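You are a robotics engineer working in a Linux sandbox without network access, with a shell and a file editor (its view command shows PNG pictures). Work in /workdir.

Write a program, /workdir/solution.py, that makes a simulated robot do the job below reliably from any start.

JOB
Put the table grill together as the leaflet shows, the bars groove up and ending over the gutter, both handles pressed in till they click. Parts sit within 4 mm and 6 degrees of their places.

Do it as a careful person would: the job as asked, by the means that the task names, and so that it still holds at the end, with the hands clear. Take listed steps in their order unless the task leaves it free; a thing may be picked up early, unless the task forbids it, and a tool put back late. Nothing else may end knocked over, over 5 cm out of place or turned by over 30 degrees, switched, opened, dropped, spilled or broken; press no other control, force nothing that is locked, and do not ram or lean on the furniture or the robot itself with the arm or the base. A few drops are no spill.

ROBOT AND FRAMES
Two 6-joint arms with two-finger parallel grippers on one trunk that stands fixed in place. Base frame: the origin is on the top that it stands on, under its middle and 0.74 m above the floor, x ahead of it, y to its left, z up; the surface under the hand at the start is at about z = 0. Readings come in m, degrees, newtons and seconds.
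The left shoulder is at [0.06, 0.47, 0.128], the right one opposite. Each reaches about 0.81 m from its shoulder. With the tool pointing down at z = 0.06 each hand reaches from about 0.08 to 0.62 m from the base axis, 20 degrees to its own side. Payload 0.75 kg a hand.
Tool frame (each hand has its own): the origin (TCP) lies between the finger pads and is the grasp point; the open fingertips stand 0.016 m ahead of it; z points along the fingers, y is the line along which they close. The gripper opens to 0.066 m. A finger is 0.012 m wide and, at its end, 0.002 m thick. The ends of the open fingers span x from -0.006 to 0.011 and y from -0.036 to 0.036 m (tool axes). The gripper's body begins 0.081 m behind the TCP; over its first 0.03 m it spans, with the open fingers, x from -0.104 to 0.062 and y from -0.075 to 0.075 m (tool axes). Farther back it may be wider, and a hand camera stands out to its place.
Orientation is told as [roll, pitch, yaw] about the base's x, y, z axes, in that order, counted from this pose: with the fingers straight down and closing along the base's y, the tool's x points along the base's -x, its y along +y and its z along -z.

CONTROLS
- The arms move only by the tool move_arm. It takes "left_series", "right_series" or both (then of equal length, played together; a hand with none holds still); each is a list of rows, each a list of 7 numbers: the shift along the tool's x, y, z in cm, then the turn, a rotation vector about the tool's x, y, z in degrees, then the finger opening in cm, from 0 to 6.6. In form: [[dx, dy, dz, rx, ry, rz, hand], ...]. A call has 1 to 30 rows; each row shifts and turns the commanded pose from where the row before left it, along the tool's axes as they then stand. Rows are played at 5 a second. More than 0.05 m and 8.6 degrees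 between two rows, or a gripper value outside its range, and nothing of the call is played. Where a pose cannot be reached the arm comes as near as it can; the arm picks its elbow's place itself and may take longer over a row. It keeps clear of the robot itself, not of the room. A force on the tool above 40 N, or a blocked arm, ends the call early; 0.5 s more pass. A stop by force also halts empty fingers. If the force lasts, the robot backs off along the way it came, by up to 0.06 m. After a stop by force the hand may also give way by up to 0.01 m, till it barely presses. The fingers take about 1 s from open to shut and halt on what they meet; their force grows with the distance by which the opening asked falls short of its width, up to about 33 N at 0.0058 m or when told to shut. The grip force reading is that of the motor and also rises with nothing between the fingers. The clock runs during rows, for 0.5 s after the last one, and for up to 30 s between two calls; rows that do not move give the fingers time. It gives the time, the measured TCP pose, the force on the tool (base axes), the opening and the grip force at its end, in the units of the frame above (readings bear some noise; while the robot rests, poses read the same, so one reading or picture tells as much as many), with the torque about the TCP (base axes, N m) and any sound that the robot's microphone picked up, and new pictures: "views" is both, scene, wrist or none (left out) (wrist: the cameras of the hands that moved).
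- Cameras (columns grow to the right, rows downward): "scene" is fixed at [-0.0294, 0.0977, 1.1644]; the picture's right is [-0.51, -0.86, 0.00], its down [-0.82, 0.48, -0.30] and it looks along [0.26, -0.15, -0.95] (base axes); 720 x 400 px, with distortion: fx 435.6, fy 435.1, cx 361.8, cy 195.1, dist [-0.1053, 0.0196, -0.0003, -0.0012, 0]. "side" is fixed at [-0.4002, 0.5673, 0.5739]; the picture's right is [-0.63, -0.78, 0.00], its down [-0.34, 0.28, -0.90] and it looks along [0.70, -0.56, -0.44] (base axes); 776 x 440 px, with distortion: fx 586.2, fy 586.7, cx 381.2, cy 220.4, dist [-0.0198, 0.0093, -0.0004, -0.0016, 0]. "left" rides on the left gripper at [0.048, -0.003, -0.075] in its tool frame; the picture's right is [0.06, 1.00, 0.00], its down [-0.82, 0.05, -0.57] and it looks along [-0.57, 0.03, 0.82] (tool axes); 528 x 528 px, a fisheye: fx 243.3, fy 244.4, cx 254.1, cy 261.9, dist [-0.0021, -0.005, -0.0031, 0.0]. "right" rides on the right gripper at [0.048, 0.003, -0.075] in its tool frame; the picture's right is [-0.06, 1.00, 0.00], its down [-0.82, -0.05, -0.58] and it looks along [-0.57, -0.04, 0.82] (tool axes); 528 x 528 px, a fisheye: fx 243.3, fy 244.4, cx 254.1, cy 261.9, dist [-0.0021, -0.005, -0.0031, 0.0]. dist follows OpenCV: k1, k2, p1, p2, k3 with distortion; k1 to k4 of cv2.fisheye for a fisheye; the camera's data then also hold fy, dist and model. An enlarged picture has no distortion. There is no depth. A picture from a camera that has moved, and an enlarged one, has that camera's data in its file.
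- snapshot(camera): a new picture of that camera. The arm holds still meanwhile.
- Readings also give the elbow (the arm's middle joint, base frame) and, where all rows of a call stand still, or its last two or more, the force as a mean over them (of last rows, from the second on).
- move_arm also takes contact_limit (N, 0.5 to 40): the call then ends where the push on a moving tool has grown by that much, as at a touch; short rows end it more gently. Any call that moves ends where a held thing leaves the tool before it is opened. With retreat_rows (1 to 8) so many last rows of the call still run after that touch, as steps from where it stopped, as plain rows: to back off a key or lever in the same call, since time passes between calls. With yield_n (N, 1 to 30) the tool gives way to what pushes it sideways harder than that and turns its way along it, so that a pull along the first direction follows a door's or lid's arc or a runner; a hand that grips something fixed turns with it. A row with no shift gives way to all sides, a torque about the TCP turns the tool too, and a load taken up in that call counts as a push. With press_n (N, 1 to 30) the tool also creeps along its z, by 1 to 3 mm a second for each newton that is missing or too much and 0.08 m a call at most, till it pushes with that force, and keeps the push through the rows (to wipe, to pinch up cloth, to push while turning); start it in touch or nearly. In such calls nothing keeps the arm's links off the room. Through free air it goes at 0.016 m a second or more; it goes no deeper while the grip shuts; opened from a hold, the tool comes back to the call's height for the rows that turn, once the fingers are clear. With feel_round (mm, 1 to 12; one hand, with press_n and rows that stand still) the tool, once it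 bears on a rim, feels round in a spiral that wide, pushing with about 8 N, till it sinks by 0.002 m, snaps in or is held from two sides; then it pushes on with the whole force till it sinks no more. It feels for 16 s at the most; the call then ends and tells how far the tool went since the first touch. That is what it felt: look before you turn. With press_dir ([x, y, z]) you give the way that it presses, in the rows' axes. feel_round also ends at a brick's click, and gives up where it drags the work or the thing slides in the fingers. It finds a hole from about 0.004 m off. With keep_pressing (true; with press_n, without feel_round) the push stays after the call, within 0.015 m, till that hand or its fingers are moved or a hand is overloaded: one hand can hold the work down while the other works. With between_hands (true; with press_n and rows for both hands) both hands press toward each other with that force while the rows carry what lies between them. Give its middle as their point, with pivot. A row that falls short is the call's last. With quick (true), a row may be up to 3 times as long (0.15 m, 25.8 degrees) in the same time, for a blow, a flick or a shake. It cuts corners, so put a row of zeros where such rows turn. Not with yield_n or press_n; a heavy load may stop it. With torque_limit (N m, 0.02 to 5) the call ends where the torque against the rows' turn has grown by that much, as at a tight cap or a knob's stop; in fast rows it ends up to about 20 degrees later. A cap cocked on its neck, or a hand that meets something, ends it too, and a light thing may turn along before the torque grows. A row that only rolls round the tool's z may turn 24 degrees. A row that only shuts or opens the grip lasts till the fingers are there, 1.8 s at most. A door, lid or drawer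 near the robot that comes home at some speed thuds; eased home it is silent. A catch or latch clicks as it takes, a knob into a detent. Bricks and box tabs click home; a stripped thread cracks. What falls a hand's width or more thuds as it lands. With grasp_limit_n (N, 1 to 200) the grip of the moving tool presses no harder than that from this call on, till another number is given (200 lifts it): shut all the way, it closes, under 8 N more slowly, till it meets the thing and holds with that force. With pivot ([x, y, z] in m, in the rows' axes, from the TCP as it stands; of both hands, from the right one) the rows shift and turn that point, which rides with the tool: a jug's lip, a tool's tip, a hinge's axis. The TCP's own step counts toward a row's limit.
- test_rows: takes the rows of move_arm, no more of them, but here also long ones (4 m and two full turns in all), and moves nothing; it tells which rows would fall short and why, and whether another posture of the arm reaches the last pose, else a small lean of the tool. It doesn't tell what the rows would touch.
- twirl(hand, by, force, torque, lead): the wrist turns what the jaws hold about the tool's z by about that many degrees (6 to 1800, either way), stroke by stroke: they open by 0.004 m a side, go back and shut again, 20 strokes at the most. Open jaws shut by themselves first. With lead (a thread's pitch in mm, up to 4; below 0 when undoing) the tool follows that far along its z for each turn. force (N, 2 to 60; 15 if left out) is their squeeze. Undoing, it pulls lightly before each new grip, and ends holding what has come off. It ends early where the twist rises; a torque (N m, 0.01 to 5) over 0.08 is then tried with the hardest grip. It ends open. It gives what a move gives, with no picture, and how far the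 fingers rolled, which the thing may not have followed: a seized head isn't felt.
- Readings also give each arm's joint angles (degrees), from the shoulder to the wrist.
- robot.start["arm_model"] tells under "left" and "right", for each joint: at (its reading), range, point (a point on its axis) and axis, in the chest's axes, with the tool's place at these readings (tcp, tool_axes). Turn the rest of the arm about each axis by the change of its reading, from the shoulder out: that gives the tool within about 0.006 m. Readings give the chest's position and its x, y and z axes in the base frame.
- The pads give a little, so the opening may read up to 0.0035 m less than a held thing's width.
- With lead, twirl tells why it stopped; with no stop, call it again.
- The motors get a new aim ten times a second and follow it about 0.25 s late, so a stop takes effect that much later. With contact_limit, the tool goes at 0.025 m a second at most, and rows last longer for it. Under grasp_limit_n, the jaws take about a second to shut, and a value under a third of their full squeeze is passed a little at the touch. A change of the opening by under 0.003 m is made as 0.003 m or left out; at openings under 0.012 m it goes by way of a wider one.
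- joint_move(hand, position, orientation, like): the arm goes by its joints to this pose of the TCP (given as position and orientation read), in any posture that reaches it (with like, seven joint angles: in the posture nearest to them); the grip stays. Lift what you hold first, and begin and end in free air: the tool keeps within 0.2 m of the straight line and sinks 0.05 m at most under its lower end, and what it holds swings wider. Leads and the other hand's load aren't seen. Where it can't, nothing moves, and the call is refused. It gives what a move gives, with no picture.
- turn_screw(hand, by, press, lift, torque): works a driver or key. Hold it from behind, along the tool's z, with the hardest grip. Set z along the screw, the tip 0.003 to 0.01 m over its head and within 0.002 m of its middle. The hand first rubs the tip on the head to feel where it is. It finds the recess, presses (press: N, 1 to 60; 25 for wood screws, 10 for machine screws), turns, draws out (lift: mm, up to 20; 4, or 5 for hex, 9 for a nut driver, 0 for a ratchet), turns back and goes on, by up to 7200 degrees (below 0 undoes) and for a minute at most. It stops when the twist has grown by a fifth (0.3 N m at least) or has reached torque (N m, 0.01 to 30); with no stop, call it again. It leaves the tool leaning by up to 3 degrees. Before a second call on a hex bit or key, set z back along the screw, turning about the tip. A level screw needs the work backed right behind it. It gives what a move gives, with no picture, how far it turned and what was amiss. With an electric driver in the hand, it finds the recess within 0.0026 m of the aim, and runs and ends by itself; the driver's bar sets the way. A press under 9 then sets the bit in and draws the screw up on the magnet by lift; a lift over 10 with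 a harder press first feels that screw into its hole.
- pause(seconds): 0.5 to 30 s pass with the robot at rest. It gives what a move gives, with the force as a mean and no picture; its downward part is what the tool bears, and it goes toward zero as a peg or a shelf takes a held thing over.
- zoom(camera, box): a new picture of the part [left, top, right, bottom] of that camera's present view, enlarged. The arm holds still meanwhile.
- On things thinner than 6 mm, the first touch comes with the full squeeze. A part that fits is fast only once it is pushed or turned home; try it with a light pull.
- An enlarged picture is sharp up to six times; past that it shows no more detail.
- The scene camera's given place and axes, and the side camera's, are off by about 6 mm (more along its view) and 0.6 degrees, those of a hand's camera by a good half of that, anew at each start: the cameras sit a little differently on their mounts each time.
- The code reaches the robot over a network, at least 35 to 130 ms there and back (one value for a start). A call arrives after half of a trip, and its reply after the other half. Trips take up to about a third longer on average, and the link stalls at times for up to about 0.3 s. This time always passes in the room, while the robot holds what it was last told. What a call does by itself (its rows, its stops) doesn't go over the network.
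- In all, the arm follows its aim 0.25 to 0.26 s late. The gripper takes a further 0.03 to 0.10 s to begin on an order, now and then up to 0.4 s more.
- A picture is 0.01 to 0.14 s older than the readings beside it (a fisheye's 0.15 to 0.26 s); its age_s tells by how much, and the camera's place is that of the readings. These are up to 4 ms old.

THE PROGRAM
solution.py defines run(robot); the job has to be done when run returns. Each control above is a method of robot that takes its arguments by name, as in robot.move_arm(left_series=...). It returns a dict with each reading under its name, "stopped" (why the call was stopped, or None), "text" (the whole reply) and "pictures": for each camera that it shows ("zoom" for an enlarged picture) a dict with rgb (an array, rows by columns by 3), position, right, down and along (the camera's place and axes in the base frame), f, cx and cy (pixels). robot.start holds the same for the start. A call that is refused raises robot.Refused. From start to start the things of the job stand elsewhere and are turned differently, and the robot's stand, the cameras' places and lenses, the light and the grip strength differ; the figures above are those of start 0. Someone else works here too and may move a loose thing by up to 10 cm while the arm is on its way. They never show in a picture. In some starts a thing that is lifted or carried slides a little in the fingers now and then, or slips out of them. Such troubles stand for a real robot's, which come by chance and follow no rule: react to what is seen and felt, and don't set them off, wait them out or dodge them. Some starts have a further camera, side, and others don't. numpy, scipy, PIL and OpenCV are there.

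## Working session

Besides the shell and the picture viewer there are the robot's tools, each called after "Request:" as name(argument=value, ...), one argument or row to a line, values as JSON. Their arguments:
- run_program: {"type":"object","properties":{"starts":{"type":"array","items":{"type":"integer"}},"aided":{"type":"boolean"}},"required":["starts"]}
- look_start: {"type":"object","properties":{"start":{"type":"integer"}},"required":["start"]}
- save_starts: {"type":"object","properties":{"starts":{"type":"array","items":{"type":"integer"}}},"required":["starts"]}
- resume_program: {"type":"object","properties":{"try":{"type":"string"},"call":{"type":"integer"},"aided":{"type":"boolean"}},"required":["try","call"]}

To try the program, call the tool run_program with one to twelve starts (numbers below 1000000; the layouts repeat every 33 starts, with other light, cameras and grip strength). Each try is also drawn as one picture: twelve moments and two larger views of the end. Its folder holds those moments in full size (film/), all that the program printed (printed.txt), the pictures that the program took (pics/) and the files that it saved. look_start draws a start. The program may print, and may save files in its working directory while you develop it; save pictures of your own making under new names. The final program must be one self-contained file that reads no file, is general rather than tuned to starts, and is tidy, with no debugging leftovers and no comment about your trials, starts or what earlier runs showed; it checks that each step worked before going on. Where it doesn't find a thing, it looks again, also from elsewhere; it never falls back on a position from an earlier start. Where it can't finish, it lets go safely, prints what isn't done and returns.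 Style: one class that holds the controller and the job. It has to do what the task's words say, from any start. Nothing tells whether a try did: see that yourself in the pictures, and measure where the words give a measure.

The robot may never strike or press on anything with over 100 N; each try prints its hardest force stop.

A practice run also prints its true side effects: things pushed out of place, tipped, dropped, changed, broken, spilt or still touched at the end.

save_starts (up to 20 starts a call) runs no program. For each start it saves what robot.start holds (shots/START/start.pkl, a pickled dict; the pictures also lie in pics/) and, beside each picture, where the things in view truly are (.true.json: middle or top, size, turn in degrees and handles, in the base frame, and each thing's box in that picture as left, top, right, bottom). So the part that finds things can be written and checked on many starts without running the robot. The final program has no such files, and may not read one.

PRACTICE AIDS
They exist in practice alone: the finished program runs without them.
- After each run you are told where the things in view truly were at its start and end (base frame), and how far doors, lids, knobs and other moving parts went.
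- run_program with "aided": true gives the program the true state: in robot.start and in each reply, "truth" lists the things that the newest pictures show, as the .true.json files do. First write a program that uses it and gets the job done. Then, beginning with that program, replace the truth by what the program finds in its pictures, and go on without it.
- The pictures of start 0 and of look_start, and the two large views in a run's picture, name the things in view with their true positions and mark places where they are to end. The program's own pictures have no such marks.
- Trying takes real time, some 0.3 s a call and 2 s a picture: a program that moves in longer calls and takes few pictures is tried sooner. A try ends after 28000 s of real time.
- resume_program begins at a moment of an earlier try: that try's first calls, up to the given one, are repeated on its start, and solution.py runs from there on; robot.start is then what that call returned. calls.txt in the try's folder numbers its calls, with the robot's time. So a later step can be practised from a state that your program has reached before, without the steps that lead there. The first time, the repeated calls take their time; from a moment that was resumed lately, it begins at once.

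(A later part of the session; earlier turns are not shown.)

```bash
cd /workdir && export OMP_NUM_THREADS=1 && python3 tools/build.py final && python3 tools/lint.py; awk 'length>120' solution.py | wc -l; wc -l solution.py; cat src/f_job.py | sed -n 1,420p
```

```text
unread attrs set()
unused globals []
2264 lines; over 120: 0 over 125: 0 max 120
no docstring: []
0
2263 solution.py
# ---------------------------------------------------------------- the controller and the job

# How far each joint trails its aim, and the torque (N m) with which it answers a further radian.
FRICTION = np.array([0.3, 0.65, 0.46, 0.22, 0.18, 0.35]) * DEG
STIFFNESS = np.array([100, 300, 220, 75, 100, 30])
CAMERA_NOISE = spread(0.4, 0.12)
WIDE_OPEN = 0.066
TABLE = (np.array([0.03, -0.68]), np.array([0.78, 0.72]))
# Costs in planning, and the merit of taking first a thing that has been moved.
CRAMPED, HAND_OVER, PUT_DOWN, UNSETTLED = 5.0, 6.0, 18.0, 30.0
# The number of troubles after which a step is given up.
PATIENCE = 12


class Trouble(Exception):
    """Something did not go as planned."""


class Lost(Trouble):
    """A thing is not where it was thought to be."""


def among(thing, things):
    return any(thing is other for other in things)


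def number_of(kind, things):
    return sum(thing.kind == kind for thing in things)


class GrillBuilder:
    """Finds the parts, calibrates both arms on the firebox and builds the grill step by step."""

    def __init__(self, robot):
        self.robot, self.rng = robot, np.random.default_rng(0)
        self.hands = [self.make_hand("left", 0), self.make_hand("right", 18)]
        self.furniture = [(MAST, np.eye(4))] + [(FOOT, pose(h.arm.shoulder * [1, 1, 0])) for h in self.hands]
        self.things, self.placed, self.phantoms, self.snags, self.firebox = [], {}, [], [], None
        self.scene_error, self.first_views, self.cameras = np.eye(4), [], collections.deque(maxlen=30)
        self.clicked, self.fallen, self.failures = False, [], 0
        deviations = np.r_[np.array([1.2, 1.2, 1.2, 3, 3, 3]) * DEG, [4 * MM] * 3, [0.6 * DEG] * 3,
                           [4 * MM] * 3, [0.7 * DEG] * 3]
        self.covariance = np.diag(np.r_[deviations, deviations, [1e-5] * 6] ** 2)

    def make_hand(self, name, first):
        """An arm's state, its grip and its calibration, whose errors begin at `first` in the covariance."""
        start = self.robot.start
        arm, T, lens = arm_geometry(start, name), read_pose(start, name), make_view(start["pictures"][name])
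        return Record(name=name, arm=arm, side=np.sign(arm.shoulder[1]), lens=lens,
                      q=inverse(arm, T)[0], lag=np.zeros(6), force=np.zeros(3), inverted=False,
                      opening=WIDE_OPEN, gap=WIDE_OPEN, load=None, hold=None, width=0.0,
                      offsets=np.zeros(6), base=np.eye(4), eye=inv(T) @ lens.T,
                      span=slice(first, first + 18), anchors=0)

    def other(self, hand):
        return self.hands[hand is self.hands[0]]

    # ------------------------------------------------------------ where everything is

    def tool(self, hand, q=None):
        return hand.base @ forward(hand.arm, hand.q if q is None else q)[0]

    def joints_for(self, hand, T):
        return inverse(hand.arm, inv(hand.base) @ T)

    def note(self, reply):
        """Takes in the readings. The joints trail their aims by `lag`."""
        self.clicked |= bool(re.search(r"heard.*(snap|click)", reply["text"]))
        for hand in self.hands:
            q = inverse(hand.arm, read_pose(reply, hand.name))[0] + hand.offsets
            hand.q, hand.lag = q, hand.lag + hand.q - q
            hand.gap, angles = reply[hand.name + "_finger_gap"], np.array(reply[hand.name + "_joint angles"])[JOINTS]
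            hand.inverted = angles[2] * DEG < ELBOW_SET_OFF or angles[4] < 0
            hand.force = np.array(reply.get(hand.name + "_mean force", reply[hand.name + "_ft_force"]))
            if hand.load:
                hand.load.T = self.tool(hand) @ hand.hold

    def solids(self, *without):
        return [(SHAPES[t.kind], t.T) for t in self.things if not among(t, without)]

    def arm_solids(self, hand, q=None):
        q = hand.q if q is None else q
        return gripper_solids(self.tool(hand, q), hand.gap) + link_solids(hand.arm, q)

    def nearest_hand(self, T):
        return min(self.hands, key=lambda hand: norm(T[:3, 3] - hand.arm.shoulder))

    def loose(self, kind):
        return [t for t in self.things if t.kind == kind and not among(t, self.placed.values())]

    def forget(self, thing):
        self.things = [t for t in self.things if t is not thing]

    def rooms(self, hand, q, gap=0.0):
        """How far the arm and its load stay from the table and from each other thing, at the joint angles q."""
        T = self.tool(hand, q)
        spheres = [gripper_spheres(T, max(hand.gap, hand.opening, gap)), forearm_spheres(hand.arm, q)]
        if hand.load:
            spheres.append(shape_spheres(SHAPES[hand.load.kind], T @ hand.hold))
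        spheres = np.concatenate(spheres, -2)
        solids = self.solids(hand.load) + self.furniture + self.arm_solids(self.other(hand))
        return np.concatenate([clearances(spheres, solids), height_of(spheres)[..., None]], -1)

    # ------------------------------------------------------------ moving

    def send(self, hand, aims):
        """Leads the joints' aims from the first of these through the others, never near a straight elbow or wrist."""
        aims = [aims[0], *np.clip(aims[1:], *(hand.arm.limits + [-5 * DEG, 5 * DEG]).T)]
        rows = rows_through(forward(hand.arm, np.array(aims) - hand.offsets)[0], hand.opening)
        for first in range(0, len(rows), 30):
            reply = self.robot.move_arm(**{hand.name + "_series": rows[first:first + 30]})
            if reply["stopped"]:
                break
        hand.lag, was_inverted = aims[-1] - hand.q, hand.inverted
        self.note(reply)
        if reply["stopped"]:
            hand.lag = np.zeros(6)
        for each in self.hands:
            if each.load and each.gap < max(each.width - 0.006, 0.4 * each.width):
                self.fallen, each.load = [each.load], None
                self.forget(self.fallen[0])
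                raise Lost(f"the {self.fallen[0].kind} has slipped out of the fingers")
        if reply["stopped"] or hand.inverted > was_inverted:
            raise Trouble(reply["stopped"] or "the arm has changed its posture")

    def play(self, hand, path, still=0, unload=False):
        """Runs through joint angles, aiming past each by the joints' friction. To unload is to give up a push."""
        q, lag = hand.q, np.clip(hand.lag, -FRICTION, FRICTION)
        aims, run = [q + (hand.lag if unload else lag)], np.zeros(6)
        for target in path:
            moves, way = np.abs(target - q) > 0.08 * DEG, np.sign(target - q)
            run = np.where(moves, (way * run > 0) * run + target - q, run)
            q, lag = np.where(moves, target, q), np.where(moves, way * np.maximum(way * lag, 0.85 * FRICTION), lag)
            aims.append(q + lag)
        self.send(hand, aims + aims[-1:] * still)
        hand.lag = np.where(np.abs(run) > 3 * DEG, np.sign(run) * FRICTION, hand.lag)

    def bear_down(self, hand, force):
        """With the fingertips on something, aims the joints so far past it that they push straight down so hard."""
        T, axes, points = forward(hand.arm, hand.q)
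        torques = np.cross(axes, T[:3, 3] + 16 * MM * T[:3, 2] - points) @ (hand.force - force * UP)
        self.send(hand, [hand.q + hand.lag + share * torques / STIFFNESS for share in [0, 0.4] + [0.8] * 5])

    def follow(self, hand, corners, stride, **options):
        """Goes along a line through joint angles, easing in and out, with rows no longer than stride."""
        dense = np.vstack([np.linspace(a, b, 12, endpoint=False) for a, b in zip([hand.q, *corners], corners)]
                          + [corners[-1]])
        T = forward(hand.arm, dense)[0]
        length = np.r_[0, np.cumsum(separation(T[1:], T[:-1], 0.28) + 1e-9)]
        calls = int(length[-1] / (20 * stride)) + 1
        for k in range(calls):
            count = int(length[-1] / calls / stride) + 2
            paces = np.minimum(np.minimum(np.arange(1, count + 3), np.arange(count + 2, 0, -1)), 3)
            marks = (k + np.cumsum(paces) / paces.sum()) * length[-1] / calls
            self.play(hand, np.column_stack([np.interp(marks, length, angles) for angles in dense.T]), **options)

    def glide(self, hand, T, stride=0.012, **options):
        """Goes straight to the tool pose T."""
        start = self.tool(hand)
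        twist = twist_between(start, T)
        q, slack = self.joints_for(hand, np.array([nudged(start, twist * u) for u in np.linspace(0.2, 1, 5)]))
        if slack.min() < -6 * DEG:
            raise Trouble("out of reach")
        self.follow(hand, q, stride, **options)

    def settle(self, hand, T, tolerance=1.0 * MM, tries=3):
        """Corrects what the soft joints left over, sideways more finely than along the fingers."""
        pushed = np.zeros(3)
        for _ in range(tries):
            miss = twist_between(self.tool(hand), T)
            pushed += miss[:3]
            if norm(miss * [1, 1, 0.4, 0.04, 0.04, 0.08]) < tolerance:
                break
            if norm(pushed) > 0.012 and norm(hand.force) > 14:
                raise Trouble("the hand is held back")
            if norm(miss * [1, 1, 1, 0.2, 0.2, 0.2]) > 0.015:
                self.glide(hand, T)
            else:
                self.play(hand, [hand.q + 0.85 * (self.joints_for(hand, T)[0] - hand.q)])

    def route(self, hand, goal, tries=700):
        """Corners of a way to the joint angles `goal` that soon gains room from everything, and keeps it.

        Branches are grown from both ends, upward first, till two of them can be joined.
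        """
        ends = self.tool(hand, np.array([hand.q, goal]))
        given = np.minimum(self.rooms(hand, np.array([hand.q, goal])), 0.031)[:, None] - 0.003
        least_slack, slope, most = min(self.joints_for(hand, ends)[1].min(), 0) - DEG, 0.35, 0.028

        def is_free(a, b):
            path = np.linspace(a, b, int(np.abs(b - a).max() / 0.04) + 3)
            T = self.tool(hand, path)
            again, slack = self.joints_for(hand, T)
            need = np.minimum((given + slope * separation(ends[:, None], T, 0.1)[..., None]).min(0), most)
            return (slack.min() > least_slack and np.abs(again - path).max() < 0.01
                    and all((self.rooms(hand, path[::-k]) >= need[::-k]).all() for k in (5, 1)))

        if is_free(hand.q, goal):
            return [goal]
        trees, lift = ([[hand.q]], [[goal]]), np.array([0, -1, 0, 0, 0.4, 0])
        for k in range(tries):
            slope, most = (slope, most) if k < 250 else (0.12, 0.02)
            own, others = trees[k % 2], trees[1 - k % 2]
            branch = own[self.rng.integers(len(own)) if k > 3 else 0]
            size = (0.12, 0.3)[k // 2] if k < 4 else self.rng.choice([0.06, 0.15, 0.4])
            branch = branch + [branch[-1] + size * (lift if k < 4 else 0.6 * lift + self.rng.normal(size=6))]
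            if not is_free(*branch[-2:]):
                continue
            own.append(branch)
            for other in sorted(others, key=lambda way: len(way) + norm(way[-1] - branch[-1]))[:3]:
                if is_free(branch[-1], other[-1]):
                    way = (branch + other[::-1])[::-1 if k % 2 else 1]
                    for n in range(len(way) - 2, 0, -1):
                        if is_free(way[n - 1], way[n + 1]):
                            del way[n]
                    return way[1:]
        raise Trouble("no free way")

    def travel(self, hand, T, still=0):
        self.follow(hand, self.route(hand, self.joints_for(hand, T)[0]), 0.028 if hand.load else 0.034, still=still)

    def retire(self, hand, out_of_sight=False):
        """Takes the arm out of the other's way, or right out of the scene camera's view of the table."""
        place, yaw = ((-0.02, 0.8, 0.25), 100) if out_of_sight else ((0.33, 0.5, 0.3), 0)
        T = pose(np.array(place) * [1, hand.side, 1], about(2, hand.side * yaw * DEG) @ DOWN_AXES)
        if norm((self.tool(hand) - T)[:3, 3]) > 0.03:
            self.travel(hand, T)

    def unbend(self, hand):
        """Brings an arm whose elbow or wrist has gone over to the other side back into the usual posture."""
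        T = pose([0.33, 0.4 * hand.side, 0.33], DOWN_AXES)
        like = np.insert(inverse(hand.arm, T)[0] * hand.arm.signs / DEG, 2, 0)
        self.note(self.robot.joint_move(hand=hand.name, position=T[:3, 3].tolist(), orientation=[0, 0, 0],
                                        like=like.tolist()))
        hand.lag = np.zeros(6)

    def open_to(self, hand, opening):
        hand.opening = float(np.clip(opening, 0.012, WIDE_OPEN))
        if abs(hand.gap - hand.opening) > 0.002:
            self.play(hand, [], still=2)

    # ------------------------------------------------------------ looking

    def sight(self, hand, view, q, subject):
        """What a picture from this hand's camera at q can show of the subject."""
        hands = gripper_solids(self.tool(hand, q), hand.gap) + self.arm_solids(self.other(hand))
        solids = [(shape, T) for shape, T in self.solids(subject) if norm((T - subject.T)[:2, 3]) < 0.3]
        return Record(view=view, camera=self.tool(hand, q) @ hand.eye, doubt=None, hands=hands, blockers=hands + solids)

    def sensitivity(self, hand, q):
        """How the firebox's apparent pose, seen at q, hangs on the calibration; and that pose's covariance."""
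        T, axes, points = forward(hand.arm, q)
        camera, spot = hand.base @ T @ hand.eye, self.firebox.T[:3, 3]
        H, from_camera = np.zeros((6, 42)), lever(spot - camera[:3, 3])
        H[:, 36:] = np.eye(6)
        H[:, hand.span] = -np.hstack([np.vstack([np.cross(axes, spot - points).T, axes.T]),
                                      lever(spot - hand.arm.shoulder), from_camera @ np.kron(np.eye(2), T[:3, :3])])
        return H, H @ self.covariance @ H.T + from_camera @ CAMERA_NOISE @ from_camera.T

    def loosen_firebox(self, shift_mm, turn_deg):
        """Allows that the firebox may have moved by about so much."""
        self.covariance[36:, 36:] += spread((shift_mm, shift_mm, 0), (0, 0, turn_deg))

    def anchor(self, hand, view):
        """Improves the calibration by the firebox in a new picture. Gives the camera's pose, or None."""
        H, S = self.sensitivity(hand, hand.q)
        sight = self.sight(hand, view, hand.q, self.firebox)
        doubt = np.sqrt(np.trace(S[:3, :3]))
        fit = fit_pose([sight], SHAPES["firebox"], self.firebox.T, S, tries=300 if doubt > 0.006 else 32)
        if fit.count < 60 or min(fit.support, fit.firmness) < 0.45:
            return None
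        hand.anchors += 1
        gain = self.covariance @ H.T @ inv(S)
        change = gain @ twist_between(self.firebox.T, fit.T)
        self.covariance -= gain @ (S - inv(inv(S) + fit.information)) @ gain.T
        moved = nudged(self.firebox.T, change[36:]) @ inv(self.firebox.T)
        for thing in (self.firebox, *self.placed.values()):
            thing.T = moved @ thing.T
        for camera in self.cameras:
            camera[:] = moved @ camera
        for each in self.hands:
            joints, base, eye = change[each.span].reshape(3, 6)
            each.offsets, each.q, each.eye = each.offsets + joints, each.q + joints, nudged(each.eye, eye)
            each.base = nudged(pose(each.arm.shoulder), base) @ pose(-each.arm.shoulder) @ each.base
        return self.firebox.T @ inv(fit.T) @ sight.camera

    def look(self, hand, subject, closely=True):
        """Takes a picture from where the hand is, enlarged if the subject is small in it."""
        view = make_view(self.robot.snapshot(camera=hand.name)["pictures"][hand.name])
        camera = self.firebox and self.anchor(hand, view)
        sight = self.sight(hand, view, hand.q, subject)
        sight.anchored, sight.wide = camera is not None, view
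        sight.camera, sight.doubt = (camera, CAMERA_NOISE) if sight.anchored else (sight.camera, 6 * CAMERA_NOISE)
        self.cameras += [camera] * sight.anchored
        points = apply(inv(sight.camera) @ subject.T, SHAPES[subject.kind].corners)
        pixels = project(view, points)
        size = max(np.ptp(pixels, axis=0).max() * 1.3, 0.2 * view.f[0] / norm(points.mean(0)))
        corners = (pixels.min(0) + pixels.max(0)) / 2 + np.array([[-0.5], [0.5]]) * size
        if closely and size < 300 and in_view(view, corners.mean(0), 90):
            area = np.clip(corners, 0, view.size).astype(int).ravel().tolist()
            sight.view = make_view(self.robot.zoom(camera=hand.name, box=area)["pictures"]["zoom"])
        return sight

    def telling(self, sight, subject):
        """What a sight would tell about the subject's pose, as an information matrix."""
        mid, half = seen_pieces(sight, SHAPES[subject.kind], subject.T)
        if len(mid) < 8:
            return np.zeros((6, 6))
        *_, jacobian, weight = edge_motion(sight.view, sight.camera, mid, half, subject.T[:3, 3])
        from_camera = lever(subject.T[:3, 3] - sight.camera[:3, 3])
        edges = (jacobian.T * weight) @ jacobian / 6 + 1e-6 * np.eye(6)
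        return inv(inv(edges) + from_camera @ CAMERA_NOISE @ from_camera.T)

    def go_and_look(self, hand, subject, earlier=(), distances=(0.16, 0.26), lowest=35, margin=0.03):
        """Goes to the free place from which a picture adds most to what is known of the subject, and takes it."""
        count, rng = 1500, self.rng
        far = rng.uniform(*distances, count) + 0.2 * (rng.random(count) < 0.3) * rng.random(count)
        aim = (about(2, rng.uniform(0, 2 * np.pi, count))
               @ about(1, np.arccos(rng.uniform(-1, -np.sin(lowest * DEG), count))))
        cameras = pose(middle_of(subject.kind, subject.T) - far[:, None] * aim[..., 2],
                       aim @ about(2, rng.uniform(0, 2 * np.pi, count)) @ about(0, -rng.uniform(0.15, 0.5, count)))
        q, slack = self.joints_for(hand, cameras @ inv(hand.eye))
        cost = 0.35 * np.abs(q - hand.q).max(1) + 8 * np.maximum(far - distances[1], 0)
        order = [k for k in np.argsort(cost + 0.8 * rng.random(count)) if slack[k] > 3 * DEG][:90]
        order = [k for k, room in zip(order, self.rooms(hand, q[order], WIDE_OPEN) if order else ())
                 if room.min() > margin][:20]
        prior = inv(inv(spread(5, 5)) + sum(self.telling(sight, subject) for sight in earlier))
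        merits = []
        for k in order:
            doubt = self.sensitivity(hand, q[k])[1] if subject is self.firebox else prior
            told = self.telling(self.sight(hand, hand.lens, q[k], subject), subject)
            merits.append(np.linalg.slogdet(np.eye(6) + doubt @ told)[1] / 2 - cost[k])
        for best in np.argsort(merits)[::-1][:4]:
            try:
                way = self.route(hand, q[order[best]], 60)
            except Trouble:
                continue
            self.follow(hand, way, 0.034, still=2)
            self.open_to(hand, WIDE_OPEN)
            return self.look(hand, subject, closely=subject is not self.firebox)
        raise Trouble(f"no place to see the {subject.kind} from")

    def scan(self):
        """A chart of the table from the scene camera, with both arms out of the way: the whole, then enlarged parts."""
        for hand in self.hands:
            self.retire(hand, out_of_sight=True)
        views = [make_view(self.robot.snapshot(camera="scene")["pictures"]["scene"])]
        whole = views[0]
        grid = np.stack(np.meshgrid(*(np.arange(a, b, 0.02) for a, b in zip(*TABLE)), [0.0]), -1).reshape(-1, 3)
        pixels = project(whole, apply(inv(whole.T), grid))
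        pixels = pixels[in_view(whole, pixels, 0)]
        size = whole.size / np.clip(whole.T[2, 3] / whole.f[0] / 0.0008, 2, 6)

        def starts(values, axis):
            count = int(max(0, np.ceil((np.ptp(values) - size[axis]) / (size[axis] - 8)))) + 1
            return np.linspace(values.min(), values.max() - size[axis], count).clip(0, whole.size[axis] - size[axis])

        for y in starts(pixels[:, 1], 1):
            for x in starts(pixels[np.abs(pixels[:, 1] - y - size[1] / 2) < size[1] / 2 + 3, 0], 0):
                area = [int(x), int(y), int(x + size[0]), int(y + size[1])]
                views.append(make_view(self.robot.zoom(camera="scene", box=area)["pictures"]["zoom"]))
        for view in views:
            view.T = self.scene_error @ view.T
        chart = make_chart(views, *TABLE)
        if self.first_views:
            earlier = [Record(**vars(first) | {"T": view.T}) for first, view in zip(self.first_views, views)]
            chart.vacant = unchanged(chart, make_chart(earlier, *TABLE)) * uncovered(chart, self.things)
        return chart

    def take_stock(self, kind):
        """Finds anew everything that is not built in, and searches on where a part of this kind is missing."""
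        steady = self.placed and self.sight_firebox()
        chart = self.scan()
        leaflet = [t for t in self.things if t.kind == "leaflet"]
        seen = [] if steady else survey(chart, {"firebox": 1}, leaflet)
        if not steady:
            self.adopt((seen or self.look_around("firebox"))[0].T)
        leaflet = leaflet or find_leaflet(chart, self.firebox)
        found = self.list_things(chart, leaflet + [self.firebox, *self.placed.values()], kind)
        self.first_views = self.first_views or chart.views
        if not steady:
            self.calibrate()
        if seen:
            errors = [level(self.firebox.T) @ spin(z=z) @ inv(level(seen[0].T)) for z in (0, 180)]
            error = max(errors, key=np.trace)
            self.scene_error = error @ self.scene_error
            for thing in leaflet + found:
                thing.T = error @ thing.T
        if number_of(kind, self.things) < STOCK[kind]:
            self.seek(kind, chart, [t for t in found if not among(t, self.things)])
        if number_of(kind, self.things) >= STOCK[kind] and self.placed:
            self.check_grill()

    def list_things(self, chart, known, kind):
        """Renews the list of things from a chart. Gives the finds, with the weak new ones of this kind left unlisted.

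        A thing that was listed before stays where too few of its kind are clearly seen now.
        """
        found = survey(chart, {each: count - number_of(each, known) for each, count in STOCK.items()}, known)
        found = [t for t in found if not any(alike(t, phantom) for phantom in self.phantoms)]
        for thing in found:
            before = next((t for t in self.things if alike(t, thing)), None)
            thing.merit = before.merit if before else UNSETTLED * bool(self.things)
        listed = [t for t in found if t.kind != kind or t.merit < UNSETTLED / 3 or t.score > 0.55]
        clear = known + [t for t in listed if t.score > 0.6]
        missed = [t for t in self.things if number_of(t.kind, clear) < STOCK.get(t.kind, 0) and not among(t, known)
                  and not any(alike(t, f, 0.03) or (f.kind == t.kind and near_by(t, f, 0.005)) for f in listed)]
        self.things = known + listed + missed
        return found

    def adopt(self, T):
        """Takes this for the pose of the firebox, with all that is built into it."""
        self.firebox = self.firebox or Record(kind="firebox")
        self.firebox.T = level(T)
        for thing in self.placed.values():
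            thing.T = self.firebox.T @ thing.within
        self.loosen_firebox(12, 1.5)

    def calibrate(self):
        """Learns each arm's errors, and the firebox's place and which way round it stands, from pictures of it."""
```

View /tmp/leafs.png

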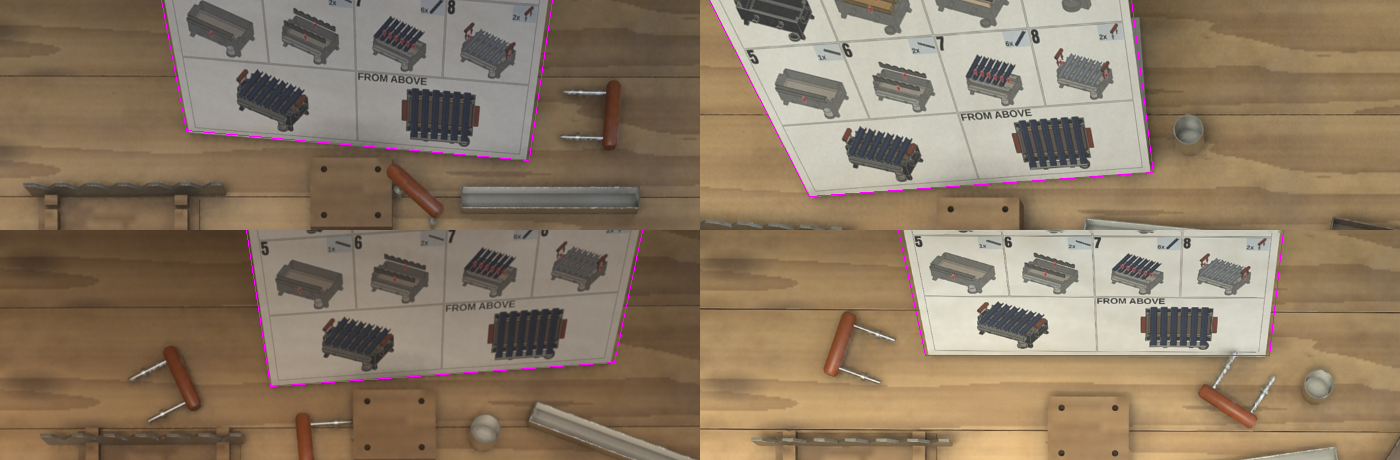

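```bash
cd /workdir && sed -n 420,800p src/f_job.py
```

```text
        """Learns each arm's errors, and the firebox's place and which way round it stands, from pictures of it."""
        lead = 0.0
        for hand in self.hands:
            self.retire(hand)
            good, bad, needed = 0, 0, max(8 - hand.anchors, 2)
            while good < needed and bad < good + 5:
                distances, margin = ((0.22, 0.34), 0.03) if good > 1 else ((0.3, 0.36), 0.039)
                sight = self.go_and_look(hand, self.firebox, (), distances, 40, margin)
                good, bad = good + sight.anchored, bad + (not sight.anchored)
                if sight.anchored:
                    right, wrong = (fit_pose([sight], SHAPES["firebox"], self.firebox.T @ spin(z=z), spread(1, 0.3), 8)
                                    for z in (0, 180))
                    lead += conviction(right) - conviction(wrong)
                if lead < -15:
                    self.adopt(self.firebox.T @ spin(z=180))
                    lead = -lead
            self.retire(hand)
            if good < 0.6 * needed:
                raise Lost("the firebox is not where it was seen")

    def sight_firebox(self):
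        """Two sights of the firebox, if it still stands about where it stood."""
        sights = []
        for hand in self.hands * 2:
            if len(sights) < 2:
                self.retire(self.other(hand))
                self.loosen_firebox(2, 0.7)
                sight = self.go_and_look(hand, self.firebox, (), (0.22, 0.32), 45)
                sights += [sight] * sight.anchored
        return sights

    def check_grill(self):
        """Looks over the parts that are built in. Those that are seen to have left their seats count as loose again."""
        sights = self.sight_firebox()
        if not sights:
            raise Lost("the firebox is not where it was")
        for step in reversed(STEPS):
            thing = self.placed.get(step.name)
            if not thing or any(t.kind in COVERS.get(step.kind, ()) for t in self.placed.values()):
                continue
            wide = [Record(**vars(sight) | {"blockers": sight.hands + self.solids(thing)}) for sight in sights]
            if self.is_astray(wide, step, thing) and not (step.kind == "handle" and thing.home):
                hand, closer = self.nearest_hand(thing.T), []
                self.retire(self.other(hand))
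                for _ in range(2):
                    closer.append(self.go_and_look(hand, thing, closer))
                if self.is_astray(closer, step, thing):
                    thing.merit = UNSETTLED
                    del self.placed[step.name]

    def is_astray(self, sights, step, thing):
        """Whether the sights show that a part has left its seat."""
        fit = fit_near(sights, thing.kind, self.firebox.T @ thing.within, 2)
        distance, angle = mismatch(thing.kind, fit.T, self.firebox.T @ step.seat)
        return fit.count > 12 and (min(fit.support, fit.firmness) < 0.42 or distance > 3.3 * MM or angle > 5 * DEG)

    def close_charts(self):
        """Charts from the hand cameras, one after the other: where something fell, then all over the table."""
        spots = [thing.T[:2, 3] for thing in self.fallen]
        spots += itertools.product((0.42, 0.2), (0.12, -0.12, 0.36, -0.36))
        for spot in np.array(spots):
            target = Record(kind="cup", T=pose([*spot, 0.03]))
            hand = self.nearest_hand(target.T)
            self.retire(self.other(hand))
            with contextlib.suppress(Trouble):
                sight = self.go_and_look(hand, target, (), (0.3, 0.36), 55)
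                sight.wide.T = sight.camera
                yield make_chart([sight.wide], spot - 0.22, spot + 0.22)

    def look_around(self, kind):
        for chart in self.close_charts():
            if found := survey(chart, {kind: 1}, []):
                return found
        raise Lost(f"the {kind} is not to be seen")

    def seek(self, kind, chart, doubtful):
        """Looks for a part that may have fallen onto other things, till a closer look bears out one of the finds."""
        for count, chart in enumerate(itertools.chain([chart], self.close_charts())):
            finds = strays(chart, kind, self.things)[:6]
            finds.sort(key=lambda find: 0.2 * sum(alike(find, phantom) for phantom in self.phantoms) - find.score)
            others = [t for t in doubtful if not any(alike(t, find) for find in finds[:3])]
            for thing in finds[:1] if count else finds[:3] + others:
                thing.merit = UNSETTLED
                self.things.append(thing)
                try:
                    return self.inspect(self.nearest_hand(thing.T), thing)
                except Trouble:
                    self.forget(thing)

    def refit(self, thing, sights):
        """The best fit of a loose thing to the sights, over the ways that it may lie."""
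        def fitted(poses, shift, turn, tries):
            fits = [fit_pose(sights, SHAPES[kind], T, spread(shift, turn, T[:3, :3]), tries) for T in poses]
            for fit in fits:
                fit.firmness -= 24 * np.clip(unrest(kind, fit.T[None], solids)[0] - 0.003, 0, 0.015)
                fit.firmness -= 1.5 * max(0.2 - grip_colouring(sights, fit.T), 0) if kind == "handle" else 0
            return [fit for fit in fits if apply(fit.T, SHAPES[kind].corners)[:, 2].min() > -0.009
                    and not any(alike(Record(kind=kind, T=fit.T), t, 0.01) for t in others)]

        def leaning(T, roll):
            return leanings(kind, T @ middle @ spin(x=roll) @ inv(middle), eye, solids)

        kind, solids, others = thing.kind, self.solids(thing), [t for t in self.things if t is not thing]
        eye, middle = thing.T[:3, 3] + UP if thing.eye is None else thing.eye, pose(middle_of(kind, np.eye(4)))
        fits = [Record(T=thing.T, support=0, firmness=0, count=1000, each=np.zeros(len(sights)))]
        fits += fitted(rolled(kind, thing.T, eye), 5, (9, 5, 5) if kind == "handle" else (5, 1.5, 2), 48)
        best = max(fits, key=conviction)
        if min(*best.each[-2:], best.firmness + 0.05) < 0.55 or thing.merit > UNSETTLED / 3 or self.failures:
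            for roll in range(0, 180 if kind == "brick" else 360, 30):
                fits += fitted(leaning(thing.T, roll)[:3], 7, (12, 4, 3), 16)
            best = max(fits, key=conviction)
            if best.support + best.firmness < 1.2:
                for T, side, roll in itertools.product((thing.T, best.T), (-30, -15, 15, 30), (0, 90, 180, 270)):
                    fits += fitted(leaning(shifted(T, level(T)[:3, 1] * side * MM), roll)[:1], 7, (20, 4, 4), 16)
                best = max(fits, key=conviction)
            best = max([best] + fitted([best.T], 4, (8, 2, 2), 48), key=conviction)
        if best.firmness < 0.66:
            best = max([best] + fitted(slid(best.T), 2.5, 2, 16), key=conviction)
        if kind == "handle":
            poses = [best.T @ spin(x=roll) for roll in (-30, -15, 0, 15, 30, 150, 165, 180, 195, 210)]
            best = max([best] + fitted(poses, 1.5, (7, 2, 2), 16), key=conviction)
        return best

    def inspect(self, hand, thing):
        """Measures a loose thing and its neighbours from two sides."""
        self.retire(self.other(hand))
        sights, grill = [], [(SHAPES[t.kind], t.T) for t in (self.firebox, *self.placed.values())]
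        while True:
            sight = self.go_and_look(hand, thing, sights)
            sight.colour = beside_table(np.log(sight.wide.image), sight.wide.image.max(-1) > 24)
            explain(sight, grill)
            sights.append(sight)
            if len(sights) < 2:
                continue
            fit = self.refit(thing, sights)
            quality = (fit.support + fit.firmness) / 2
            merit = min(quality, fit.firmness + 0.05)
            if min(merit, *fit.each[-2:]) > 0.5 or (len(sights) == 4 and merit > 0.46):
                break
            if min(quality, fit.each[-1]) < 0.35 or len(sights) == 4:
                self.phantoms.append(Record(kind=thing.kind, T=thing.T))
                self.forget(thing)
                raise Lost(f"the {thing.kind} is not where it was seen")
        thing.T, thing.eye = fit.T, None
        for near in self.things:
            loose = near.kind != "leaflet" and not among(near, [thing, self.firebox, *self.placed.values()])
            if loose and near_by(thing, near, 0.035):
                wide = [Record(view=s.wide, camera=s.camera, doubt=None, blockers=s.hands + self.solids(near))
                        for s in sights]
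                fit = fit_pose(wide, SHAPES[near.kind], near.T, spread(4, (4, 1.5, 2), near.T[:3, :3]), 24)
                if fit.support > 0.5 and fit.count > 25:
                    near.T = fit.T

    def weigh_up(self, hand):
        """Measures how the part lies in the hand, with its own camera and the other hand's; gives the sights."""
        def fitted(hold, shift, turn, tries):
            roll = turn / 3 + (10 if thing.kind in ("handle", "pan") else 1)
            covariance = spread((shift, shift / 2, shift), (roll, turn, turn / 2), self.tool(hand)[:3, :3])
            return fit_pose(sights, SHAPES[thing.kind], self.tool(hand) @ hold, covariance, tries)

        thing, tips, sights = hand.load, pose([0, 0, 8 * MM]), []
        for attempt in range(3):
            own = self.sight(hand, hand.lens, hand.q, thing)
            sights.append(self.go_and_look(self.other(hand), thing, [own, *sights], (0.18, 0.28), lowest=0))
            if not attempt:
                sights.insert(0, self.look(hand, thing))
            fit, rivals = fitted(hand.hold, 2.5, 3, 48), [fitted(hand.hold, 9, 14, 200)]
            if max(fit.support, rivals[0].support) < 0.55:
                rivals += [fitted(tips @ spin(y=y) @ inv(tips) @ hand.hold, 9, 8, 48) for y in range(-165, 181, 15)]
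            fit = max([fit] + [rival for rival in rivals if rival.support > fit.support + 0.03], key=conviction)
            if min(fit.support, fit.each[-1]) > 0.5:
                thing.T, hand.hold = fit.T, inv(self.tool(hand)) @ fit.T
                return sights
        raise Lost(f"the {thing.kind} is not to be seen in the hand")

    # ------------------------------------------------------------ planning

    def rate(self, hand, tools, widths, solids, height=0.05):
        """The cost of holding something at each of the tool poses: above CRAMPED where the fingers must squeeze in."""
        slack = np.min([self.joints_for(hand, T)[1] for T in (tools, backed(tools), raised(tools, height))], axis=0)
        cost = np.full(len(tools), np.inf)
        usable = np.flatnonzero((slack > 2 * DEG) & (tools[:, 2, 2] < -0.4))
        if len(usable):
            T, solids = tools[usable], solids + self.furniture
            spheres, wake = gripper_spheres(T, widths[usable] + 0.006), wake_spheres(T, backed(T), raised(T, height))
            room = np.min([clearance(spheres, solids, 0.008), clearance(wake, solids, 0.008),
                           height_of(spheres) + 0.003], axis=0)
            arm = clearance(forearm_spheres(hand.arm, self.joints_for(hand, T)[0]), solids)
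            tight = ((0.008 - room) / 0.004) ** 2 + 10 * np.maximum(0.5 - room / MM, 0)
            cost[usable] = (np.where((room > -2.5 * MM) & (arm > 0.02), tight, np.inf)
                            + np.maximum(1 - slack[usable] / (15 * DEG), 0))
        return cost + sum(3 * (norm(tools[:, :3, 3] - snag, axis=1) < 0.025) for snag in self.snags)

    def picking_costs(self, hand, thing):
        """The cost of taking a thing up with each grasp. After failures, chance has a say in it."""
        grasps = grasps_of(thing.kind)
        chance = min(self.failures, 4) * self.rng.random(len(grasps.T))
        return grasps.cost + chance + self.rate(hand, thing.T @ grasps.T, grasps.width, self.solids(thing))

    def seating_costs(self, step, thing):
        """For each hand's name, the cost of building the part in with each grasp, whichever way round."""
        grasps, costs = grasps_of(step.kind), {}
        tools = self.firebox.T @ step.loose @ grasps.T
        both = np.array([self.rate(hand, tools, grasps.width, self.solids(thing), step.hover) for hand in self.hands])
        unavoidable = np.clip(both.min() - 3, 0, 2.5 * CRAMPED)
        for hand, rated in zip(self.hands, both - unavoidable):
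            least = np.full(len(grasps.T), np.inf)
            np.minimum.at(least, grasps.family, np.where(rated < CRAMPED, rated, np.inf))
            costs[hand.name] = step.care * (grasps.cost + least[grasps.family])
        return costs

    def meeting(self, giver, kind, held, taken):
        """A part's pose in the air that the giver reaches with the grasp `held`, and the other hand with `taken`."""
        count, taker = 4000, self.other(giver)
        parts = pose(self.rng.uniform([0.18, -0.2, 0.12], [0.5, 0.2, 0.34], (count, 3)),
                     Rotation.from_quat(self.rng.normal(size=(count, 4))).as_matrix())
        tools = parts[:, None] @ np.array([held, backed(held), taken, backed(taken)])
        (q, a), (p, b) = self.joints_for(giver, tools[:, :2]), self.joints_for(taker, tools[:, 2:])
        q, p, slack = q[:, 0], p[:, 0], np.minimum(a, b).min(1)
        stretch = np.max([norm(parts[:, :2, 3] - hand.arm.shoulder[:2], axis=1) for hand in self.hands], axis=0)
        cost = (2 * np.maximum(tools[:, ::2, 2, 2], 0).sum(1) - 3 * np.minimum(slack, 0.3) + 5 * parts[:, 2, 3]
                + 0.2 * (np.abs(q[:, 3:]).sum(1) + np.abs(p[:, 3:]).sum(1))
                + 0.7 * (norm((parts - self.firebox.T)[:, :2, 3], axis=1) < 0.17) - 2 * (kind == "pan") * parts[:, 2, 2]
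                + 12 * np.maximum(stretch - 0.63, 0))
        solids = self.solids(giver.load) + self.furniture
        for k in [k for k in np.argsort(cost) if slack[k] > 5 * DEG][:30]:
            spheres, part = gripper_spheres(tools[k], WIDE_OPEN), shape_spheres(SHAPES[kind], parts[k])
            arms = forearm_spheres(giver.arm, q[k]), forearm_spheres(taker.arm, p[k])
            every = np.vstack([*spheres, part, *arms])
            if (height_of(every) > 0.06 and clearance(every, solids) > 0.035
                    and clearance(np.vstack([*spheres[2:], arms[1], part]), link_solids(giver.arm, q[k])) > 0.02
                    and clearance(np.vstack([*spheres[:2], arms[0], part]), link_solids(taker.arm, p[k])) > 0.02):
                return parts[k]
        return None

    def relay(self, hand, kind, held, width, seating):
        """The cheapest hand-over from the grasp `held` that leads to the seat, at once or by handing back."""
        grasps, onward = grasps_of(kind), seating[self.other(hand).name]
        for _ in range(2):
            options = np.argsort(onward)[:min(np.isfinite(onward).sum(), 600)]
            if len(options):
                costs = HAND_OVER + onward[options] + crowding(kind, held, width, options)
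                for k in [k for k in np.argsort(costs) if np.isfinite(costs[k])][:5]:
                    place = self.meeting(hand, kind, held, grasps.T[options[k]])
                    if place is not None:
                        return Record(cost=costs[k], grasp=options[k], place=place)
            if "back" not in seating:
                seating["back"] = {}
            if hand.name not in seating["back"]:
                own, options = seating[hand.name], np.argsort(grasps.cost)[:900]
                back = np.full(len(own), np.inf)
                for k in [k for k in np.argsort(own) if np.isfinite(own[k])][:40:5]:
                    costs = own[k] + crowding(kind, grasps.T[k], grasps.width[k], options)
                    back[options] = np.minimum(back[options], costs)
                seating["back"][hand.name] = HAND_OVER + grasps.cost + back
            onward = seating["back"][hand.name]
        return None

    def plan_pick(self, thing, step, hands):
        """The hand and grasp with which a thing gets to its seat most easily."""
        grasps, seating, plans = grasps_of(step.kind), self.seating_costs(step, thing), []
        picking = [(hand, self.picking_costs(hand, thing)) for hand in hands]
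        for hand, costs in picking:
            direct = costs + seating[hand.name] - grasps.cost
            plans += [(direct.min(), hand, direct.argmin()), (costs.min() + PUT_DOWN, hand, costs.argmin())]
        for hand, costs in picking:
            order = np.argsort(costs)
            for k in order[np.unique(np.geomspace(1, max(np.isfinite(costs).sum(), 1), 14).astype(int)) - 1]:
                if costs[k] + HAND_OVER < min(plan[0] for plan in plans):
                    relay = self.relay(hand, step.kind, grasps.T[k], grasps.width[k], seating)
                    plans += [(costs[k] + relay.cost, hand, k)] if relay else []
        cost, hand, grasp = min(plans, key=lambda plan: plan[0])
        return Record(cost=cost, hand=hand, grasp=grasp)

    def choose(self, step):
        """The loose part that lies on the grill, or else is easiest to build in; and a hand to measure it with."""
        loose = self.loose(step.kind)
        middles = [apply(inv(self.firebox.T), middle_of(t.kind, t.T)) for t in loose]
        on_grill = [t for t, (x, y, z) in zip(loose, middles) if abs(x) < 0.15 and -0.125 < y < 0.085 and z > 0.03]
        loose = on_grill or loose
        if not loose:
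            raise Lost(f"no {step.kind} is to be seen")
        seating, grasps, options = self.seating_costs(step, loose[0]), grasps_of(step.kind), []
        for thing, hand in itertools.product(loose, self.hands):
            costs = self.picking_costs(hand, thing)
            cost = min((costs + seating[hand.name] - grasps.cost).min(),
                       costs.min() + HAND_OVER + min(seating[self.other(hand).name].min(), 2 * HAND_OVER),
                       100 + norm(thing.T[:3, 3] - hand.arm.shoulder))
            options.append((cost - thing.merit, thing, hand))
        return min(options, key=lambda option: option[0])[1:]

    def opening_for(self, T, width, solids):
        """The opening that leaves the fingers most room, between the part and what stands round it."""
        margins = np.array([1.7, 2.3, 3, 4, 5, 6, 8]) * MM
        room = clearance(gripper_spheres(np.tile(T, (len(margins), 1, 1)), width + 2 * margins), solids, 0.008)
        merits = np.minimum(margins, room) + np.where(room > 1.5 * MM, 0.1, -0.5) * margins
        return width + 2 * margins[merits.argmax()]

    # ------------------------------------------------------------ handling

    def close_on(self, hand, thing, width):
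        """Shuts the fingers and takes the thing as the hand's load, centred between them."""
        before, hand.opening = hand.opening, 0.0
        self.play(hand, [], still=3)
        if not width - 0.0045 < hand.gap < width + 0.003:
            self.open_to(hand, max(before, hand.gap + 0.01))
            raise Trouble(f"the fingers did not close on the {thing.kind} as they should")
        hand.load, hand.width, hand.hold = thing, width, inv(self.tool(hand)) @ thing.T

    def let_go(self, hand, opening):
        hand.load = None
        hand.opening = float(np.clip(opening, 0.012, WIDE_OPEN))
        self.play(hand, [], still=3)
        self.withdraw(hand)

    def withdraw(self, hand):
        """Draws the hand back or up, whichever touches least."""
        T = self.tool(hand)
        ends = np.array([backed(T), raised(backed(T, 0.03), 0.03), raised(T, STAND_OFF)])
        q, slack = self.joints_for(hand, T + np.array([0.1, 0.2, 0.35, 0.5, 0.75, 1])[:, None, None, None] * (ends - T))
        by_shoulder = np.linspace(hand.q, [hand.q - [0, 0.1, 0, 0, 0, 0]], 7)[1:]
        ways = np.concatenate([q[:, slack[-1] > -2 * DEG], by_shoulder], 1)
        rooms = self.rooms(hand, ways)
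        lost = np.maximum(np.minimum(self.rooms(hand, hand.q), 0.003) - rooms, 0).sum(-1)
        merit = (np.minimum(rooms.min(-1), 0.02) - 10 * lost).sum(0) - 0.001 * np.arange(ways.shape[1])
        self.follow(hand, ways[:, merit.argmax()], 0.01, still=2)

    def reach_for(self, hand, thing, grasp, solids):
        """Brings the open fingers round a thing, after a last look from close by."""
        grasps, shape = grasps_of(thing.kind), SHAPES[thing.kind]
        T = thing.T @ grasps.T[grasp]
        self.open_to(hand, self.opening_for(T, grasps.width[grasp], solids + [(shape, thing.T)]))
        self.travel(hand, backed(T), still=2)
        sight = self.look(hand, thing, closely=False)
        fit = fit_pose([sight], shape, thing.T, spread(1.5, 1))
        if fit.count > 15 and fit.support < 0.4:
            raise Lost(f"the {thing.kind} has gone")
        thing.T = fit.T
        T, floor = thing.T @ grasps.T[grasp], min(apply(thing.T, shape.corners)[:, 2].min(), 0.002)
        T = raised(T, np.clip(floor + 0.7 * MM - height_of(gripper_spheres(T, hand.opening)), 0, 0.003))
        self.glide(hand, backed(T, 0.024))
        self.settle(hand, backed(T, 0.024), 1.3 * MM)
        free = hand.force
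        self.glide(hand, T, 0.005)
        for _ in range(2):
            short = (T - self.tool(hand))[:3, 3] @ T[:3, 2]
            if (free - hand.force) @ T[:3, 2] > 14:
                if short > 0.004:
                    self.snags.append(T[:3, 3])
                    self.glide(hand, backed(T), 0.008, unload=True)
                    raise Trouble("the fingers land on something")
                T = backed(T, short)
                self.play(hand, [hand.q], unload=True)
            self.settle(hand, T, 1.3 * MM, 1)

    def pointing_at(self, tips, deviation):
        """Tool poses with the fingertips at these points, turned and leaning by chance; and how far they lean."""
        leans = self.rng.normal(0, deviation, tips.shape) * [1, 1, 0]
        axes = Rotation.from_rotvec(leans).as_matrix() @ about(2, self.rng.uniform(0, 2 * np.pi, len(tips))) @ DOWN_AXES
        return pose(tips - 16 * MM * axes[..., 2], axes), norm(leans, axis=1)

    def pushes(self, thing, way):
        """Poses of the shut fingers behind or on a thing from which they can move it that way, with costs."""
        shape, count = SHAPES[thing.kind], 600
        on_top, middle = self.rng.random(count) < 0.3, middle_of(thing.kind, thing.T)
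        edges, tops = apply(thing.T, shape.mid), apply(thing.T, top_points(shape, thing.T))
        edges, tops = (points[self.rng.integers(len(points), size=count)] for points in (edges, tops))
        behind = edges - 0.008 * way / norm(way) - 0.005 * UP
        tips = np.where(on_top[:, None], tops, np.maximum(behind, [-1, -1, 0.001]))
        tools, leans = self.pointing_at(tips, 0.25)
        room = clearance(gripper_spheres(tools, 0.0), [(shape, thing.T)])
        costs = 8 * on_top + (np.cross(tips - middle, way)[:, 2] / norm(way) / 0.03) ** 2 + 5 * leans
        usable = room > np.where(on_top, -0.003, 0.003)
        tools[on_top, 2, 3] -= 0.005
        return tools[usable], costs[usable]

    def plan_push(self, thing):
        """The hand, its pose and the way for a push that gives the fingers most room round a part."""
        shape, solids, start, ways = SHAPES[thing.kind], self.solids(thing), thing.T, []
        given = np.minimum(clearances(shape_spheres(shape, start), solids), 0.001) - 0.002
        for angle, length in itertools.product(range(0, 360, 30), (0.012, 0.025, 0.05, 0.08)):
```

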